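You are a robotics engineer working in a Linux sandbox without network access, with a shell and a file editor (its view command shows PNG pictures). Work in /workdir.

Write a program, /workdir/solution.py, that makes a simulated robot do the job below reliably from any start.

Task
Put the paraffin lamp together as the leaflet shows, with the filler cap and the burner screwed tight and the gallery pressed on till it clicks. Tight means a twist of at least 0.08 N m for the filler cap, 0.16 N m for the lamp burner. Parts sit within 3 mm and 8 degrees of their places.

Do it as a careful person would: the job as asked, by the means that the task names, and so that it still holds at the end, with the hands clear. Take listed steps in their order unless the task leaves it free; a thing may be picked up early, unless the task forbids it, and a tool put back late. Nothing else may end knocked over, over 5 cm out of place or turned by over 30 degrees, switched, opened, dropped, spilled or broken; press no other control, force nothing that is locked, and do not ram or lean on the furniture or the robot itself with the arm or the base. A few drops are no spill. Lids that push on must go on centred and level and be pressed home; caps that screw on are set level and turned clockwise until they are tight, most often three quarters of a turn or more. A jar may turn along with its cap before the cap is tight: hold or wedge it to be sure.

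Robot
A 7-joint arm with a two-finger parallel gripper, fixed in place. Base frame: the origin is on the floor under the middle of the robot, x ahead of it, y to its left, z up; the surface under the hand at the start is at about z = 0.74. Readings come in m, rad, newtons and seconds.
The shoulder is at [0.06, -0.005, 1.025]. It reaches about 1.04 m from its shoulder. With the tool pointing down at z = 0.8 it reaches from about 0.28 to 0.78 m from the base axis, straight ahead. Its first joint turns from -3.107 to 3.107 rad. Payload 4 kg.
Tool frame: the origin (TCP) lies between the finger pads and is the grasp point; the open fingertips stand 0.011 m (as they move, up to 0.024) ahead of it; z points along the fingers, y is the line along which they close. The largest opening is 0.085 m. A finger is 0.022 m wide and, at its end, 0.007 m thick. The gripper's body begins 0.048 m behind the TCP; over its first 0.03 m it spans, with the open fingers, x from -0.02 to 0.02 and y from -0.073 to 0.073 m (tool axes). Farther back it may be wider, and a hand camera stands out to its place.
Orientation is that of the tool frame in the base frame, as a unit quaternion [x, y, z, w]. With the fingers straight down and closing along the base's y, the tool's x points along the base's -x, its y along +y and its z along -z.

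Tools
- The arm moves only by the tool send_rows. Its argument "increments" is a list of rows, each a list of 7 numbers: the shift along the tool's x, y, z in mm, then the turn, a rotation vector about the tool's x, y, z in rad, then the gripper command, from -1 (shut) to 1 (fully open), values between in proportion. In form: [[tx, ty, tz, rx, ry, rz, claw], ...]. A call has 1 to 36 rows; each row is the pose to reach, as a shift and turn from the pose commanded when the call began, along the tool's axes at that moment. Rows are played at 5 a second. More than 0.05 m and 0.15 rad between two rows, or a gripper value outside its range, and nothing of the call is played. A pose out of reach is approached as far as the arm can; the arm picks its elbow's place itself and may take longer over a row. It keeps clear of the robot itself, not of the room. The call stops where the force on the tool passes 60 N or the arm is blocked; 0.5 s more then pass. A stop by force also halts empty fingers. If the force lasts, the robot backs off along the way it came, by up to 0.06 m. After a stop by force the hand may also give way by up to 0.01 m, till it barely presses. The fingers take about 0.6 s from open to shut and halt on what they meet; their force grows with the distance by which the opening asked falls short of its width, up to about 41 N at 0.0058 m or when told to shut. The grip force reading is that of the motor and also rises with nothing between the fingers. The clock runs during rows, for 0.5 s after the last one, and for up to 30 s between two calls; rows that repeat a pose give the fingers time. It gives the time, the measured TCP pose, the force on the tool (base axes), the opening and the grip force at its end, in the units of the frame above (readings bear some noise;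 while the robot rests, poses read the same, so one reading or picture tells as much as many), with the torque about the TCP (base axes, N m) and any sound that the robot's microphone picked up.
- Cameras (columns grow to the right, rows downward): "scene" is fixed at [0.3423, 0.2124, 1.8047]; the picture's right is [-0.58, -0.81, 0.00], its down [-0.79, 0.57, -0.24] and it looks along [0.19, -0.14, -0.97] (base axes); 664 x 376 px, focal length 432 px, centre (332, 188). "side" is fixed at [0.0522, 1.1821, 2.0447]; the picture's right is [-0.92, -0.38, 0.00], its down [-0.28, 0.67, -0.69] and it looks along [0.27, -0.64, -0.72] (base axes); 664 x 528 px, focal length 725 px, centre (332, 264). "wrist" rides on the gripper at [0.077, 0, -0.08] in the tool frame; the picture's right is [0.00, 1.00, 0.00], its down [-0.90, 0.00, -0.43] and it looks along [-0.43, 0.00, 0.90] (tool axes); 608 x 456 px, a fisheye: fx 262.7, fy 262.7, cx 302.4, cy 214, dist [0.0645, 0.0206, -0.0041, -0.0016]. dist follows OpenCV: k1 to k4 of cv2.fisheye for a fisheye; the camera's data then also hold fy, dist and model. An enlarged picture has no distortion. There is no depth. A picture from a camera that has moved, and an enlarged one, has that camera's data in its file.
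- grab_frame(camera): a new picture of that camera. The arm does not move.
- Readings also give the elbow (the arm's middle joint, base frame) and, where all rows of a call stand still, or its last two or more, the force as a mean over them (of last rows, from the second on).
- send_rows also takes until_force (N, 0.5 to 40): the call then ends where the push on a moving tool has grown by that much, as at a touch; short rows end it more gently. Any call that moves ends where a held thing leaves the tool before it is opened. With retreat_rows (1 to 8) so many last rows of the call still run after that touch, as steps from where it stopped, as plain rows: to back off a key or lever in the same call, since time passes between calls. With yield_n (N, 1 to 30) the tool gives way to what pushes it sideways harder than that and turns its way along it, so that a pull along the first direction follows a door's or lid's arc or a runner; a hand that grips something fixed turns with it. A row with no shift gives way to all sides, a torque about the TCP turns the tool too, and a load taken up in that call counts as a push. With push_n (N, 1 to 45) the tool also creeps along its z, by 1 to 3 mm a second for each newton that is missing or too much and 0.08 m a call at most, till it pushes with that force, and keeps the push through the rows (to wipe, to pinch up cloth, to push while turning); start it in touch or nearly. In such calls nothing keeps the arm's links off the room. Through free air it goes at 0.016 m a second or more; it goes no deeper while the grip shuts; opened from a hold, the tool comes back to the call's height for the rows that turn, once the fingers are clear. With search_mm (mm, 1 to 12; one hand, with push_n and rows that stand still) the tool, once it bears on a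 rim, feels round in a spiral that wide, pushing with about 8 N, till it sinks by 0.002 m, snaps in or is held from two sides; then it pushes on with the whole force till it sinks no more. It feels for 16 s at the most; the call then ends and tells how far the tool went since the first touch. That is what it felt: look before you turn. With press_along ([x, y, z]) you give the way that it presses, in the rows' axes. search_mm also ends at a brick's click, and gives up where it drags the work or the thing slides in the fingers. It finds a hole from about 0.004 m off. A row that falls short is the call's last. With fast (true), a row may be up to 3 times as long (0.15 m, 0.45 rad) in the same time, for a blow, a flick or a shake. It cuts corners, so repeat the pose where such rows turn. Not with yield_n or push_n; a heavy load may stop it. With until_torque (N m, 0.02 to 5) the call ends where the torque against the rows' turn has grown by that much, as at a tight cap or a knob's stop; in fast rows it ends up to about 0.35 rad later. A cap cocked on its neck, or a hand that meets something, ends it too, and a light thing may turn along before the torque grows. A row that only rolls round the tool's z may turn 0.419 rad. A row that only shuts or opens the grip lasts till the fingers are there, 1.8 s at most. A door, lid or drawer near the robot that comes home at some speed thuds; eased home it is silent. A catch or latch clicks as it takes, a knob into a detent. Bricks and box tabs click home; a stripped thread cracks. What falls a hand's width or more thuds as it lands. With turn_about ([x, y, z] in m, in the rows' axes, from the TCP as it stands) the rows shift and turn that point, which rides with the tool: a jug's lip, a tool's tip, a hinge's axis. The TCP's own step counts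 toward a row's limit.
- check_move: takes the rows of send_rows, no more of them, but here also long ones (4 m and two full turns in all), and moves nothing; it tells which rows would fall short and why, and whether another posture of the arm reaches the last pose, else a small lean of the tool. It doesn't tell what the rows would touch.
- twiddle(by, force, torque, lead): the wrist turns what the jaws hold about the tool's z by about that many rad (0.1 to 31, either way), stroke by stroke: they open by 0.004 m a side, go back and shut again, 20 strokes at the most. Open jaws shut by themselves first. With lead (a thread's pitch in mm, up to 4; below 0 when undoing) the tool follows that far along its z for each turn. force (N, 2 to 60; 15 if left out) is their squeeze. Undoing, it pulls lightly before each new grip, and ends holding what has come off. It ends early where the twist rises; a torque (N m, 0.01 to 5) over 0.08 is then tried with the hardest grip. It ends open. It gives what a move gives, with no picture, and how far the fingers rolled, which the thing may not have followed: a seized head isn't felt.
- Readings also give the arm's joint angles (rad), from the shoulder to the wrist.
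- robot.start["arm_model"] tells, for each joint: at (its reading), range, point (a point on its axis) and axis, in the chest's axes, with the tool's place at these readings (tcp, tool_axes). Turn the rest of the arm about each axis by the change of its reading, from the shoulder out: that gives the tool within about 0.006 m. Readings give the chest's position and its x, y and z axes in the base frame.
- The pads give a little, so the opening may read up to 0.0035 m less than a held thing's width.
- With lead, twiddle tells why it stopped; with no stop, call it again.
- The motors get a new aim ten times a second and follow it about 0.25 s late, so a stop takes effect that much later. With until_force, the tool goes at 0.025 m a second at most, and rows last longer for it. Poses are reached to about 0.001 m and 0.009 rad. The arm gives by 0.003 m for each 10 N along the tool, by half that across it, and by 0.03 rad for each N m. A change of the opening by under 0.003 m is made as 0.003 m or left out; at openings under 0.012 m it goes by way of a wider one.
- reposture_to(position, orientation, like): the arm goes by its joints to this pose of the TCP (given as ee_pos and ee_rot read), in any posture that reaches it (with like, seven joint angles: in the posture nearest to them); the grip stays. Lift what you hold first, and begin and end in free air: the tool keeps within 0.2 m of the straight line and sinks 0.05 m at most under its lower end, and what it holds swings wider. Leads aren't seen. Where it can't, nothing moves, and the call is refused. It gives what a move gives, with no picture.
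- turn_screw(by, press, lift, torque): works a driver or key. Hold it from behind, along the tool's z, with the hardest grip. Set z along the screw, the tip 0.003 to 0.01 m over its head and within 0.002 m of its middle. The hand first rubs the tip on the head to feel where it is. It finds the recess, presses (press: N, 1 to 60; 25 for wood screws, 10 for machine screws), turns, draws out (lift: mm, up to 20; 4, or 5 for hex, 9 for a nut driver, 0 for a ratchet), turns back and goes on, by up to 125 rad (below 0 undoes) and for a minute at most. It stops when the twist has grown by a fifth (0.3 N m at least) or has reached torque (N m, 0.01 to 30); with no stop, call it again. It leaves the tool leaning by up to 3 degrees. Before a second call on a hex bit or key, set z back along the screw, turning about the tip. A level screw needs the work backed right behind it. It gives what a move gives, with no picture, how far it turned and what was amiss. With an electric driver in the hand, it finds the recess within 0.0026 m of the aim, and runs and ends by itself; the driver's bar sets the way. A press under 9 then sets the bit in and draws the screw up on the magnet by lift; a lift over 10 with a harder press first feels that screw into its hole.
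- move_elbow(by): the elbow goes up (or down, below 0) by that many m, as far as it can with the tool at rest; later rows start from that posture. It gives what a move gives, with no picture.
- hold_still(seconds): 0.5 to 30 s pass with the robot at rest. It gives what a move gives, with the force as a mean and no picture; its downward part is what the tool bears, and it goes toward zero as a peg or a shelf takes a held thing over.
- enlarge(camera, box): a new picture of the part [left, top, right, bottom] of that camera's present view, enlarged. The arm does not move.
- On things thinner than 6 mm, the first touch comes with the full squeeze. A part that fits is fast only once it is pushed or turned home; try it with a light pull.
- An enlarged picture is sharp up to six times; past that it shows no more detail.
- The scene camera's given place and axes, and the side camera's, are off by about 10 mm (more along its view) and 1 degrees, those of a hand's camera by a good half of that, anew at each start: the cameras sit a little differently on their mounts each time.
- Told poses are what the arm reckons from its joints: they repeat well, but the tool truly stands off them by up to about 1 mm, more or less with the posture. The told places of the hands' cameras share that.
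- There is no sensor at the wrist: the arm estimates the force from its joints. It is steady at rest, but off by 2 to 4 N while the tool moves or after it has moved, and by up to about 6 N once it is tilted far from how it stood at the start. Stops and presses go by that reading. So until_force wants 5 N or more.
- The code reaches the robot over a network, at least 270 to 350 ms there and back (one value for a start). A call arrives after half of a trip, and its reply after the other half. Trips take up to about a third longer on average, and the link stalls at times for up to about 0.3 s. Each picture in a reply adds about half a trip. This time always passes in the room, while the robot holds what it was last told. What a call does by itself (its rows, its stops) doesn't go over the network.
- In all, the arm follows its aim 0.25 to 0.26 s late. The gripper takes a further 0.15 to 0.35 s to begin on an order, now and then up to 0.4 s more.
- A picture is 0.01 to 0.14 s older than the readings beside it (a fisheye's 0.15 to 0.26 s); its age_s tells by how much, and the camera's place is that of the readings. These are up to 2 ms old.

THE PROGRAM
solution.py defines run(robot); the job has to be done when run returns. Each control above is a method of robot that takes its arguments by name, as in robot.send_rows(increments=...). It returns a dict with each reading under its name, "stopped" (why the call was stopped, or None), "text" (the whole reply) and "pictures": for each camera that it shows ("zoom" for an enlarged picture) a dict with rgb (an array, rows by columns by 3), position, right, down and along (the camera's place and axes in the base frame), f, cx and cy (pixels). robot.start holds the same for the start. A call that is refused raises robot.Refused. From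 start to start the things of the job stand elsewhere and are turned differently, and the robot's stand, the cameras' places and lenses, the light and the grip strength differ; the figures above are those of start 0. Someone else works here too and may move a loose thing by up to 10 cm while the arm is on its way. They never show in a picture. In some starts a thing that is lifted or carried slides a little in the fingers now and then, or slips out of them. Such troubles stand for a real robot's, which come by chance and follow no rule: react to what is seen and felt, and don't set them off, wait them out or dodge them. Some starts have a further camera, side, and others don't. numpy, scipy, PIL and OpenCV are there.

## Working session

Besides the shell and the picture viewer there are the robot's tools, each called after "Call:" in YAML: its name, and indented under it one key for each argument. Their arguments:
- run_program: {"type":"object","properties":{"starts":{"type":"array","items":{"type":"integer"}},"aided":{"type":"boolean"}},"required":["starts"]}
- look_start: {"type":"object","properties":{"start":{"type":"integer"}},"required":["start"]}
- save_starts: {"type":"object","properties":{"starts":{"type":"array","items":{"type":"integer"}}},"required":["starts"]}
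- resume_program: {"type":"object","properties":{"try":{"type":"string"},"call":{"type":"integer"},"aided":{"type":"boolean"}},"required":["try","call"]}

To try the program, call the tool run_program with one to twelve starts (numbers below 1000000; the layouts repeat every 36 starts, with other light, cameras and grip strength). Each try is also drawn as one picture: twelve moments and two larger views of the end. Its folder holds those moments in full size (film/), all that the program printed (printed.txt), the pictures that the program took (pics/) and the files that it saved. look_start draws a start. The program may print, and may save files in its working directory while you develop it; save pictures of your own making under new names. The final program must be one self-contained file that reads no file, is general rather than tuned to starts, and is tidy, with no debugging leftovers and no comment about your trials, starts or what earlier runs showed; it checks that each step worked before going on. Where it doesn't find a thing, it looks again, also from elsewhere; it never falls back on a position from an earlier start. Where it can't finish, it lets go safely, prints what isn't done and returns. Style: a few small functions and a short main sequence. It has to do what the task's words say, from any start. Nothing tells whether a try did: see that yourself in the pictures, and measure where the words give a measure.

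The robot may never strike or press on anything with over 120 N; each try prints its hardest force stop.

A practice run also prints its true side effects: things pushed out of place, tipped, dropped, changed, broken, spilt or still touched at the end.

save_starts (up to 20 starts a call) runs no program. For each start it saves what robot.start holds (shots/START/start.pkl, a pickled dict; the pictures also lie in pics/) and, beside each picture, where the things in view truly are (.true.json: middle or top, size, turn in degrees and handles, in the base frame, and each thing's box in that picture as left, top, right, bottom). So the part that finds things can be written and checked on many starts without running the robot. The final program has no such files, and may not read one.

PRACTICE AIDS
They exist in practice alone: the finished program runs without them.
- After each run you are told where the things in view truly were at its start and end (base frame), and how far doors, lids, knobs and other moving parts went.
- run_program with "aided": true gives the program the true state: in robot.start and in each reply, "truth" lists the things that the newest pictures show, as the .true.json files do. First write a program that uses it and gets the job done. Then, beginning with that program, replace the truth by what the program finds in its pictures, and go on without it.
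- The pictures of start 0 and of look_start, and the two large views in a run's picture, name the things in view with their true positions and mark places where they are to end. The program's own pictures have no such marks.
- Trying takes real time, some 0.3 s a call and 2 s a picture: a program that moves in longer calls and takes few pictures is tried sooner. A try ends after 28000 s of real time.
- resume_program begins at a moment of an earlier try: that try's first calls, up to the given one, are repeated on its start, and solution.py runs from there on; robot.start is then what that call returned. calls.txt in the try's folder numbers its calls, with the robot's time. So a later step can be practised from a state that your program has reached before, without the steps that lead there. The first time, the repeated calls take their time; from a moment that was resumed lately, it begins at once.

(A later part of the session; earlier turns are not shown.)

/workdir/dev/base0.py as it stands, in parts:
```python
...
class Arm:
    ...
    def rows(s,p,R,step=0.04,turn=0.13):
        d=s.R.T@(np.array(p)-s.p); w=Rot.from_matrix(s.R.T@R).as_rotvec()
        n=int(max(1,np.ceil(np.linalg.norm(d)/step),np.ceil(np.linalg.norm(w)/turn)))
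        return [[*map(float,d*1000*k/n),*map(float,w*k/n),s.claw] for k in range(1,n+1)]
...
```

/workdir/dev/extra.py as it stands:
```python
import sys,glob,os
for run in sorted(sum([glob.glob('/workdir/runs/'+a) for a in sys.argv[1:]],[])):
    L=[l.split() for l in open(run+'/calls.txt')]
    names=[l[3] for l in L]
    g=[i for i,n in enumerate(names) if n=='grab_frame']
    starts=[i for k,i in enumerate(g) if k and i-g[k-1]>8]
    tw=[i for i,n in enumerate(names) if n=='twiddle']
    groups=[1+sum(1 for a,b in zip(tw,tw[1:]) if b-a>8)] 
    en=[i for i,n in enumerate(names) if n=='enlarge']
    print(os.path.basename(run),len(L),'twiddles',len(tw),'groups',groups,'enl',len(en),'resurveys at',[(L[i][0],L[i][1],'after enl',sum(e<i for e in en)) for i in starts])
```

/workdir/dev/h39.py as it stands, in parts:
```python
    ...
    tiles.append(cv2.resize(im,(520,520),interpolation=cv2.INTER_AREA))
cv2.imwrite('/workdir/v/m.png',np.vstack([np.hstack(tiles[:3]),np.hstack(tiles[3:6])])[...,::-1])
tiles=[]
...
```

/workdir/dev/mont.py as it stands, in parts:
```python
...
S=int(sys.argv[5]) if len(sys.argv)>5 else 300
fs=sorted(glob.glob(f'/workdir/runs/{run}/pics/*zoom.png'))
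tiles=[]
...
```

Call:
run_program:
  starts: [60012,60013,60014,60015,60016,60017,60018,60019,60020,60021,60022,60023]

```text
start 60012: the program ran to its end; ended at 876 s after 410 calls; force stops 0; side effects: none; picture: runs/067_start60012/film.png
truly, at the start (base frame, m): green lamp fount middle [0.634, 0.116, 0.804], turned 79.0 degrees; wick sleeve middle [0.528, 0.292, 0.771], turned -92.0 degrees; flame spreader middle [0.608, 0.284, 0.765], turned -92.0 degrees; shade ring middle [0.542, -0.107, 0.749], turned -90.0 degrees; glass chimney middle [0.534, -0.318, 0.805], turned 160.0 degrees; white lamp shade middle [0.658, -0.201, 0.787], turned -90.0 degrees; smoke cap middle [0.688, 0.286, 0.759], turned -92.0 degrees; filler cap middle [0.407, 0.448, 0.747], turned -57.0 degrees; lamp burner middle [0.613, 0.404, 0.769], turned -92.0 degrees; chimney gallery middle [0.693, 0.401, 0.754], turned -2.0 degrees
truly, at the end (base frame, m): green lamp fount middle [0.635, 0.117, 0.804], turned 76.0 degrees; wick sleeve middle [0.636, 0.117, 0.843], turned -114.0 degrees; flame spreader middle [0.635, 0.117, 0.869], turned -113.0 degrees; shade ring middle [0.636, 0.118, 0.85], turned -49.0 degrees; glass chimney middle [0.636, 0.117, 0.927], turned -155.0 degrees; white lamp shade middle [0.637, 0.117, 0.891], turned -63.0 degrees; smoke cap middle [0.636, 0.117, 0.998], turned -105.0 degrees; filler cap middle [0.676, 0.142, 0.824], turned -99.0 degrees; lamp burner middle [0.633, 0.112, 0.842], turned 62.0 degrees; chimney gallery middle [0.635, 0.117, 0.867], turned -23.0 degrees; lamp leaflet middle [0.865, 0.128, 0.873], turned -93.0 degrees; blue lamp tray middle [0.61, 0.344, 0.752], turned -92.0 degrees; red lamp tray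 middle [0.6, -0.155, 0.745], turned -90.0 degrees
The lamp is assembled.

start 60013: the program ran to its end; ended at 942 s after 463 calls; force stops 0; side effects: none; picture: runs/067_start60013/film.png
truly, at the start (base frame, m): green lamp fount middle [0.619, -0.121, 0.804], turned -99.0 degrees; wick sleeve middle [0.52, 0.08, 0.771], turned -90.0 degrees; flame spreader middle [0.6, 0.075, 0.765], turned -90.0 degrees; shade ring middle [0.553, -0.305, 0.749], turned -93.0 degrees; glass chimney middle [0.526, -0.439, 0.809], turned -46.0 degrees; white lamp shade middle [0.664, -0.405, 0.787], turned -93.0 degrees; smoke cap middle [0.68, 0.08, 0.759], turned -90.0 degrees; filler cap middle [0.537, 0.23, 0.751], turned -122.0 degrees; lamp burner middle [0.6, 0.195, 0.769], turned -90.0 degrees; chimney gallery middle [0.68, 0.195, 0.754], turned 0.0 degrees; red lamp tray middle [0.609, -0.356, 0.745], turned -93.0 degrees; blue lamp tray middle [0.6, 0.135, 0.752], turned -90.0 degrees
truly, at the end (base frame, m): green lamp fount middle [0.62, -0.122, 0.804], turned -100.0 degrees; wick sleeve middle [0.62, -0.122, 0.843], turned -114.0 degrees; flame spreader middle [0.62, -0.121, 0.869], turned -111.0 degrees; shade ring middle [0.619, -0.122, 0.85], turned -72.0 degrees; glass chimney middle [0.619, -0.121, 0.927], turned -15.0 degrees; white lamp shade middle [0.62, -0.122, 0.891], turned -71.0 degrees; smoke cap middle [0.619, -0.121, 0.998], turned -110.0 degrees; filler cap middle [0.581, -0.149, 0.824], turned -142.0 degrees; lamp burner middle [0.617, -0.126, 0.842], turned 60.0 degrees; chimney gallery middle [0.62, -0.122, 0.867], turned 7.0 degrees; lamp leaflet middle [0.864, -0.108, 0.873], turned -87.0 degrees; blue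 lamp tray middle [0.6, 0.135, 0.752], turned -90.0 degrees; red lamp tray middle [0.609, -0.356, 0.745], turned -93.0 degrees
The lamp is assembled.

start 60014: the program ran to its end; ended at 959 s after 463 calls; force stops 0; side effects: none; picture: runs/067_start60014/film.png
truly, at the start (base frame, m): green lamp fount middle [0.56, -0.11, 0.804], turned -90.0 degrees; wick sleeve middle [0.52, 0.08, 0.771], turned -90.0 degrees; flame spreader middle [0.6, 0.075, 0.765], turned -90.0 degrees; shade ring middle [0.552, -0.318, 0.749], turned -97.0 degrees; glass chimney middle [0.493, -0.447, 0.809], turned -137.0 degrees; white lamp shade middle [0.656, -0.425, 0.787], turned -97.0 degrees; smoke cap middle [0.68, 0.08, 0.759], turned -90.0 degrees; filler cap middle [0.433, 0.271, 0.747], turned 113.0 degrees; lamp burner middle [0.6, 0.195, 0.769], turned -90.0 degrees; chimney gallery middle [0.68, 0.195, 0.754], turned 0.0 degrees; red lamp tray middle [0.604, -0.373, 0.745], turned -97.0 degrees
truly, at the end (base frame, m): green lamp fount middle [0.562, -0.112, 0.804], turned -95.0 degrees; wick sleeve middle [0.562, -0.111, 0.843], turned -115.0 degrees; flame spreader middle [0.562, -0.112, 0.869], turned -112.0 degrees; shade ring middle [0.562, -0.112, 0.85], turned -68.0 degrees; glass chimney middle [0.563, -0.112, 0.927], turned -109.0 degrees; white lamp shade middle [0.563, -0.112, 0.891], turned -74.0 degrees; smoke cap middle [0.562, -0.112, 0.998], turned -110.0 degrees; filler cap middle [0.525, -0.143, 0.824], turned 77.0 degrees; lamp burner middle [0.559, -0.116, 0.842], turned 56.0 degrees; chimney gallery middle [0.562, -0.112, 0.867], turned -26.0 degrees; blue lamp tray middle [0.6, 0.135, 0.752], turned -90.0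 degrees
The lamp is assembled.

start 60015: the program ran to its end; ended at 963 s after 475 calls; force stops 0; side effects: none; picture: runs/067_start60015/film.png
truly, at the start (base frame, m): green lamp fount middle [0.63, 0.129, 0.804], turned -89.0 degrees; wick sleeve middle [0.73, -0.08, 0.771], turned 90.0 degrees; flame spreader middle [0.65, -0.075, 0.765], turned 90.0 degrees; shade ring middle [0.708, 0.307, 0.749], turned 90.0 degrees; glass chimney middle [0.704, 0.437, 0.809], turned -45.0 degrees; white lamp shade middle [0.592, 0.401, 0.787], turned 90.0 degrees; smoke cap middle [0.57, -0.08, 0.759], turned 90.0 degrees; filler cap middle [0.767, -0.297, 0.747], turned -20.0 degrees; lamp burner middle [0.65, -0.196, 0.769], turned 90.0 degrees; chimney gallery middle [0.57, -0.195, 0.754], turned 180.0 degrees; lamp leaflet middle [0.392, 0.099, 0.873], turned 95.0 degrees
truly, at the end (base frame, m): green lamp fount middle [0.631, 0.128, 0.804], turned -93.0 degrees; wick sleeve middle [0.631, 0.128, 0.843], turned 109.0 degrees; flame spreader middle [0.631, 0.128, 0.869], turned 114.0 degrees; shade ring middle [0.631, 0.128, 0.85], turned 73.0 degrees; glass chimney middle [0.632, 0.127, 0.927], turned -67.0 degrees; white lamp shade middle [0.632, 0.128, 0.891], turned 61.0 degrees; smoke cap middle [0.631, 0.128, 0.998], turned 112.0 degrees; filler cap middle [0.595, 0.095, 0.824], turned 9.0 degrees; lamp burner middle [0.628, 0.132, 0.842], turned -61.0 degrees; chimney gallery middle [0.631, 0.128, 0.867], turned -147.0 degrees; lamp leaflet middle [0.392, 0.099, 0.873], turned 95.0 degrees; red lamp tray middle [0.65, 0.355, 0.745], turned 90.0 degrees; blue lamp tray middle [0.65, -0.135, 0.752], turned 90.0 degrees
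truly, parts that move: barrel pump handle turns from 0 (shut) to 40 (open) degrees: -0 at the start, -0 to -0 on the way, -0 at the end
The lamp is assembled.

start 60016: the program ran to its end; ended at 984 s after 463 calls; force stops 0; side effects: none; picture: runs/067_start60016/film.png
truly, at the start (base frame, m): green lamp fount middle [0.684, -0.067, 0.804], turned -108.0 degrees; wick sleeve middle [0.57, 0.13, 0.771], turned -90.0 degrees; flame spreader middle [0.65, 0.125, 0.765], turned -90.0 degrees; shade ring middle [0.603, -0.274, 0.749], turned -102.0 degrees; glass chimney middle [0.542, -0.45, 0.805], turned -2.0 degrees; white lamp shade middle [0.697, -0.391, 0.787], turned -102.0 degrees; smoke cap middle [0.73, 0.13, 0.759], turned -90.0 degrees; filler cap middle [0.472, 0.291, 0.747], turned 115.0 degrees; lamp burner middle [0.65, 0.245, 0.769], turned -90.0 degrees; chimney gallery middle [0.73, 0.245, 0.754], turned 0.0 degrees; blue lamp tray middle [0.65, 0.185, 0.752], turned -90.0 degrees
truly, at the end (base frame, m): green lamp fount middle [0.685, -0.068, 0.804], turned -110.0 degrees; wick sleeve middle [0.685, -0.068, 0.843], turned -121.0 degrees; flame spreader middle [0.685, -0.068, 0.869], turned -108.0 degrees; shade ring middle [0.685, -0.068, 0.85], turned -66.0 degrees; glass chimney middle [0.685, -0.067, 0.927], turned 34.0 degrees; white lamp shade middle [0.685, -0.068, 0.891], turned -77.0 degrees; smoke cap middle [0.685, -0.068, 0.998], turned -107.0 degrees; filler cap middle [0.641, -0.088, 0.824], turned 60.0 degrees; lamp burner middle [0.682, -0.073, 0.842], turned 61.0 degrees; chimney gallery middle [0.685, -0.068, 0.867], turned -26.0 degrees; lamp leaflet middle [0.921, 0.042, 0.873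], turned -86.0 degrees; blue lamp tray middle [0.65, 0.185, 0.752], turned -90.0 degrees
The lamp is assembled.

start 60017: the program ran to its end; ended at 890 s after 410 calls; force stops 0; side effects: none; picture: runs/067_start60017/film.png
truly, at the start (base frame, m): green lamp fount middle [0.685, -0.06, 0.804], turned 154.0 degrees; wick sleeve middle [0.581, 0.132, 0.771], turned -90.0 degrees; flame spreader middle [0.661, 0.128, 0.765], turned -90.0 degrees; shade ring middle [0.6, -0.28, 0.749], turned -88.0 degrees; glass chimney middle [0.597, -0.387, 0.809], turned 105.0 degrees; white lamp shade middle [0.719, -0.37, 0.787], turned -88.0 degrees; smoke cap middle [0.741, 0.133, 0.759], turned -90.0 degrees; filler cap middle [0.475, 0.299, 0.747], turned 31.0 degrees; lamp burner middle [0.661, 0.248, 0.769], turned -90.0 degrees; chimney gallery middle [0.741, 0.248, 0.754], turned 0.0 degrees; blue lamp tray middle [0.661, 0.188, 0.752], turned -90.0 degrees
truly, at the end (base frame, m): green lamp fount middle [0.682, -0.06, 0.804], turned 152.0 degrees; wick sleeve middle [0.682, -0.06, 0.843], turned -120.0 degrees; flame spreader middle [0.683, -0.06, 0.869], turned -107.0 degrees; shade ring middle [0.682, -0.06, 0.85], turned -60.0 degrees; glass chimney middle [0.683, -0.06, 0.927], turned 132.0 degrees; white lamp shade middle [0.683, -0.059, 0.891], turned -59.0 degrees; smoke cap middle [0.682, -0.06, 0.998], turned -106.0 degrees; filler cap middle [0.668, -0.014, 0.824], turned -41.0 degrees; lamp burner middle [0.68, -0.065, 0.842], turned 66.0 degrees; chimney gallery middle [0.682, -0.06, 0.867], turned -25.0 degrees; lamp leaflet middle [0.925, 0.013, 0.873], turned -87.0 degrees; blue lamp tray middle [0.661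, 0.188, 0.752], turned -90.0 degrees
The lamp is assembled.

start 60018: the program ran to its end; ended at 1107 s after 532 calls; force stops 0; side effects: none; picture: runs/067_start60018/film.png
truly, at the start (base frame, m): green lamp fount middle [0.69, 0.11, 0.804], turned 90.0 degrees; wick sleeve middle [0.725, -0.109, 0.771], turned 89.0 degrees; flame spreader middle [0.645, -0.103, 0.765], turned 89.0 degrees; shade ring middle [0.708, 0.3, 0.749], turned 99.0 degrees; glass chimney middle [0.804, 0.455, 0.805], turned 77.0 degrees; white lamp shade middle [0.579, 0.375, 0.787], turned 99.0 degrees; smoke cap middle [0.565, -0.107, 0.759], turned 89.0 degrees; filler cap middle [0.851, -0.264, 0.747], turned -160.0 degrees; lamp burner middle [0.643, -0.223, 0.769], turned 89.0 degrees; chimney gallery middle [0.563, -0.222, 0.754], turned 179.0 degrees; lamp leaflet middle [0.376, 0.1, 0.873], turned 93.0 degrees; blue lamp tray middle [0.644, -0.163, 0.752], turned 89.0 degrees
truly, at the end (base frame, m): green lamp fount middle [0.69, 0.11, 0.804], turned 89.0 degrees; wick sleeve middle [0.691, 0.11, 0.843], turned 108.0 degrees; flame spreader middle [0.69, 0.11, 0.869], turned 110.0 degrees; shade ring middle [0.69, 0.11, 0.85], turned 67.0 degrees; glass chimney middle [0.69, 0.11, 0.927], turned 55.0 degrees; white lamp shade middle [0.69, 0.11, 0.891], turned 71.0 degrees; smoke cap middle [0.69, 0.111, 0.998], turned 111.0 degrees; filler cap middle [0.725, 0.143, 0.824], turned -108.0 degrees; lamp burner middle [0.688, 0.115, 0.842], turned -62.0 degrees; chimney gallery middle [0.69, 0.11, 0.867], turned -147.0 degrees; lamp leaflet middle [0.376, 0.1, 0.873], turned 93.0 degrees; red lamp tray middle [0.643, 0.339, 0.745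], turned 99.0 degrees; blue lamp tray middle [0.644, -0.163, 0.752], turned 89.0 degrees
truly, parts that move: barrel pump handle turns from 0 (shut) to 40 (open) degrees: -0 at the start, -0 to -0 on the way, -0 at the end
The lamp is assembled.

start 60019: the program ran to its end; ended at 866 s after 410 calls; force stops 0; side effects: none; picture: runs/067_start60019/film.png
truly, at the start (base frame, m): green lamp fount middle [0.608, 0.051, 0.804], turned -109.0 degrees; wick sleeve middle [0.711, -0.135, 0.771], turned 92.0 degrees; flame spreader middle [0.631, -0.132, 0.765], turned 92.0 degrees; shade ring middle [0.703, 0.26, 0.749], turned 75.0 degrees; glass chimney middle [0.796, 0.47, 0.805], turned 58.0 degrees; white lamp shade middle [0.614, 0.38, 0.787], turned 75.0 degrees; smoke cap middle [0.552, -0.139, 0.759], turned 92.0 degrees; filler cap middle [0.846, -0.308, 0.747], turned -87.0 degrees; lamp burner middle [0.635, -0.252, 0.769], turned 92.0 degrees; chimney gallery middle [0.555, -0.254, 0.754], turned -178.0 degrees; lamp leaflet middle [0.372, 0.048, 0.873], turned 92.0 degrees; red lamp tray middle [0.659, 0.321, 0.745], turned 75.0 degrees
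truly, at the end (base frame, m): green lamp fount middle [0.608, 0.051, 0.804], turned -110.0 degrees; wick sleeve middle [0.608, 0.051, 0.843], turned 108.0 degrees; flame spreader middle [0.608, 0.051, 0.869], turned 110.0 degrees; shade ring middle [0.608, 0.05, 0.85], turned 66.0 degrees; glass chimney middle [0.608, 0.051, 0.927], turned 31.0 degrees; white lamp shade middle [0.608, 0.05, 0.891], turned 46.0 degrees; smoke cap middle [0.607, 0.051, 0.998], turned 112.0 degrees; filler cap middle [0.564, 0.03, 0.824], turned -63.0 degrees; lamp burner middle [0.605, 0.055, 0.842], turned -60.0 degrees; chimney gallery middle [0.608, 0.051, 0.867], turned -146.0 degrees; lamp leaflet middle [0.372, 0.048, 0.873], turned 92.0 degrees; blue lamp tray middle [0.633, -0.192, 0.752], turned 92.0 degrees
The lamp is assembled.

start 60020: the program ran to its end; ended at 872 s after 410 calls; force stops 0; side effects: none; picture: runs/067_start60020/film.png
truly, at the start (base frame, m): green lamp fount middle [0.608, 0.075, 0.804], turned -138.0 degrees; wick sleeve middle [0.725, -0.136, 0.771], turned 88.0 degrees; flame spreader middle [0.645, -0.129, 0.765], turned 88.0 degrees; shade ring middle [0.716, 0.291, 0.749], turned 77.0 degrees; glass chimney middle [0.756, 0.389, 0.809], turned 55.0 degrees; white lamp shade middle [0.624, 0.408, 0.787], turned 77.0 degrees; smoke cap middle [0.565, -0.131, 0.759], turned 88.0 degrees; filler cap middle [0.709, -0.273, 0.751], turned 87.0 degrees; lamp burner middle [0.642, -0.249, 0.769], turned 88.0 degrees; chimney gallery middle [0.562, -0.246, 0.754], turned 178.0 degrees; lamp leaflet middle [0.393, 0.085, 0.873], turned 90.0 degrees; blue lamp tray middle [0.643, -0.189, 0.752], turned 88.0 degrees
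truly, at the end (base frame, m): green lamp fount middle [0.607, 0.074, 0.804], turned -141.0 degrees; wick sleeve middle [0.607, 0.074, 0.843], turned 108.0 degrees; flame spreader middle [0.608, 0.074, 0.869], turned 108.0 degrees; shade ring middle [0.608, 0.073, 0.85], turned 68.0 degrees; glass chimney middle [0.608, 0.074, 0.927], turned 33.0 degrees; white lamp shade middle [0.608, 0.073, 0.891], turned 49.0 degrees; smoke cap middle [0.608, 0.073, 0.998], turned 110.0 degrees; filler cap middle [0.56, 0.079, 0.824], turned 116.0 degrees; lamp burner middle [0.605, 0.078, 0.842], turned -63.0 degrees; chimney gallery middle [0.607, 0.074, 0.867], turned -148.0 degrees; lamp leaflet middle [0.393, 0.085, 0.873], turned 90.0 degrees
The lamp is assembled.

start 60021: the program ran to its end; ended at 1032 s after 498 calls; force stops 0; side effects: none; picture: runs/067_start60021/film.png
truly, at the start (base frame, m): green lamp fount middle [0.61, -0.06, 0.804], turned -90.0 degrees; wick sleeve middle [0.57, 0.13, 0.771], turned -90.0 degrees; flame spreader middle [0.65, 0.125, 0.765], turned -90.0 degrees; shade ring middle [0.59, -0.252, 0.749], turned -97.0 degrees; glass chimney middle [0.539, -0.467, 0.805], turned -48.0 degrees; white lamp shade middle [0.694, -0.359, 0.787], turned -97.0 degrees; smoke cap middle [0.73, 0.13, 0.759], turned -90.0 degrees; filler cap middle [0.548, 0.345, 0.747], turned 106.0 degrees; lamp burner middle [0.65, 0.245, 0.769], turned -90.0 degrees; chimney gallery middle [0.73, 0.245, 0.754], turned 0.0 degrees; red lamp tray middle [0.642, -0.307, 0.745], turned -97.0 degrees
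truly, at the end (base frame, m): green lamp fount middle [0.611, -0.06, 0.804], turned -92.0 degrees; wick sleeve middle [0.611, -0.06, 0.843], turned -113.0 degrees; flame spreader middle [0.611, -0.06, 0.869], turned -108.0 degrees; shade ring middle [0.612, -0.06, 0.85], turned -66.0 degrees; glass chimney middle [0.611, -0.06, 0.927], turned -14.0 degrees; white lamp shade middle [0.613, -0.061, 0.891], turned -80.0 degrees; smoke cap middle [0.612, -0.06, 0.998], turned -108.0 degrees; filler cap middle [0.576, -0.093, 0.824], turned 68.0 degrees; lamp burner middle [0.609, -0.065, 0.842], turned 62.0 degrees; chimney gallery middle [0.611, -0.06, 0.867], turned -22.0 degrees; blue lamp tray middle [0.65, 0.185, 0.752], turned -90.0 degrees
The lamp is assembled.

start 60022: the program ran to its end; ended at 1025 s after 475 calls; force stops 0; side effects: none; picture: runs/067_start60022/film.png
truly, at the start (base frame, m): green lamp fount middle [0.603, 0.087, 0.804], turned -173.0 degrees; wick sleeve middle [0.73, -0.08, 0.771], turned 90.0 degrees; flame spreader middle [0.65, -0.075, 0.765], turned 90.0 degrees; shade ring middle [0.699, 0.338, 0.749], turned 80.0 degrees; glass chimney middle [0.732, 0.45, 0.809], turned 80.0 degrees; white lamp shade middle [0.602, 0.451, 0.787], turned 80.0 degrees; smoke cap middle [0.57, -0.08, 0.759], turned 90.0 degrees; filler cap middle [0.755, -0.294, 0.747], turned -31.0 degrees; lamp burner middle [0.65, -0.195, 0.769], turned 90.0 degrees; chimney gallery middle [0.57, -0.195, 0.754], turned -180.0 degrees
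truly, at the end (base frame, m): green lamp fount middle [0.603, 0.087, 0.804], turned -174.0 degrees; wick sleeve middle [0.603, 0.087, 0.843], turned 106.0 degrees; flame spreader middle [0.603, 0.087, 0.869], turned 107.0 degrees; shade ring middle [0.603, 0.087, 0.85], turned 69.0 degrees; glass chimney middle [0.603, 0.087, 0.927], turned 55.0 degrees; white lamp shade middle [0.604, 0.087, 0.891], turned 49.0 degrees; smoke cap middle [0.604, 0.087, 0.998], turned 109.0 degrees; filler cap middle [0.566, 0.117, 0.824], turned 11.0 degrees; lamp burner middle [0.601, 0.092, 0.842], turned -64.0 degrees; chimney gallery middle [0.603, 0.087, 0.867], turned -150.0 degrees; lamp leaflet middle [0.375, 0.094, 0.873], turned 92.0 degrees; blue lamp tray middle [0.65, -0.135, 0.752], turned 90.0 degrees
truly, parts that move: barrel pump handle turns from 0 (shut) to 40 (open) degrees: -0 at the start, -0 to -0 on the way, -0 at the end
The lamp is assembled.

start 60023: the program ran to its end; ended at 869 s after 409 calls; force stops 0; side effects: none; picture: runs/067_start60023/film.png
truly, at the start (base frame, m): green lamp fount middle [0.56, -0.11, 0.804], turned -90.0 degrees; wick sleeve middle [0.52, 0.08, 0.771], turned -90.0 degrees; flame spreader middle [0.6, 0.075, 0.765], turned -90.0 degrees; shade ring middle [0.542, -0.307, 0.749], turned -90.0 degrees; glass chimney middle [0.417, -0.514, 0.805], turned 21.0 degrees; white lamp shade middle [0.658, -0.401, 0.787], turned -90.0 degrees; smoke cap middle [0.68, 0.08, 0.759], turned -90.0 degrees; filler cap middle [0.421, 0.276, 0.747], turned 34.0 degrees; lamp burner middle [0.6, 0.195, 0.769], turned -90.0 degrees; chimney gallery middle [0.68, 0.195, 0.754], turned 0.0 degrees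; blue lamp tray middle [0.6, 0.135, 0.752], turned -90.0 degrees
truly, at the end (base frame, m): green lamp fount middle [0.561, -0.111, 0.804], turned -91.0 degrees; wick sleeve middle [0.561, -0.11, 0.843], turned -113.0 degrees; flame spreader middle [0.561, -0.111, 0.869], turned -111.0 degrees; shade ring middle [0.56, -0.11, 0.85], turned -72.0 degrees; glass chimney middle [0.56, -0.11, 0.927], turned 63.0 degrees; white lamp shade middle [0.562, -0.11, 0.891], turned -68.0 degrees; smoke cap middle [0.561, -0.11, 0.998], turned -114.0 degrees; filler cap middle [0.526, -0.144, 0.824], turned 1.0 degrees; lamp burner middle [0.558, -0.115, 0.842], turned 59.0 degrees; chimney gallery middle [0.561, -0.111, 0.867], turned -29.0 degrees; blue lamp tray middle [0.6, 0.135, 0.752], turned -90.0 degrees
The lamp is assembled.
```

```bash
cd /workdir && python3 dev/extra.py '067*' | awk '$2>415'; cat > dev/retry.py <<'EOF'
import sys,glob,os,cv2,numpy as np
S=200; rows=[]
for run in sorted(sum([glob.glob('/workdir/runs/'+a) for a in sys.argv[1:]],[])):
    fs=sorted(f for f in glob.glob(run+'/pics/*.png') if not os.path.basename(f).startswith('000'))
    for i in range(15,len(fs)):
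        if fs[i].endswith('wrist.png') and fs[i-1].endswith('zoom.png'):
            nxt=[f for f in fs[i:] if f.endswith('zoom.png')][:4]; tiles=[]
            for f in fs[i-4:i]+nxt:
                im=cv2.imread(f); h,w=im.shape[:2]; s=S/max(h,w); im=cv2.resize(im,(int(w*s),int(h*s)),interpolation=cv2.INTER_AREA)
                t=np.zeros((S,S,3),np.uint8); t[:im.shape[0],:im.shape[1]]=im
                cv2.putText(t,run[-5:]+' '+os.path.basename(f)[:3],(4,16),0,0.5,(0,255,255) if f not in nxt else (0,255,0),2); tiles.append(t)
            rows.append(np.hstack(tiles+[np.zeros((S,S,3),np.uint8)]*(8-len(tiles))))
cv2.imwrite('/workdir/v/m.png',np.vstack(rows)); print(len(rows))
EOF
python3 dev/retry.py '067*'
```

```text
067_start60013 463 twiddles 17 groups [2] enl 76 resurveys at [('289', '653.9', 'after enl', 46)]
067_start60014 463 twiddles 17 groups [2] enl 76 resurveys at [('289', '664.5', 'after enl', 46)]
067_start60015 475 twiddles 18 groups [2] enl 78 resurveys at [('370', '790.4', 'after enl', 63)]
067_start60016 463 twiddles 17 groups [2] enl 76 resurveys at [('79', '172.6', 'after enl', 9)]
067_start60018 532 twiddles 17 groups [2] enl 81 resurveys at [('365', '817.5', 'after enl', 62), ('427', '920.8', 'after enl', 66)]
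067_start60021 498 twiddles 18 groups [2] enl 85 resurveys at [('260', '624.3', 'after enl', 39)]
067_start60022 475 twiddles 17 groups [2] enl 79 resurveys at [('79', '171.5', 'after enl', 9)]
8
```

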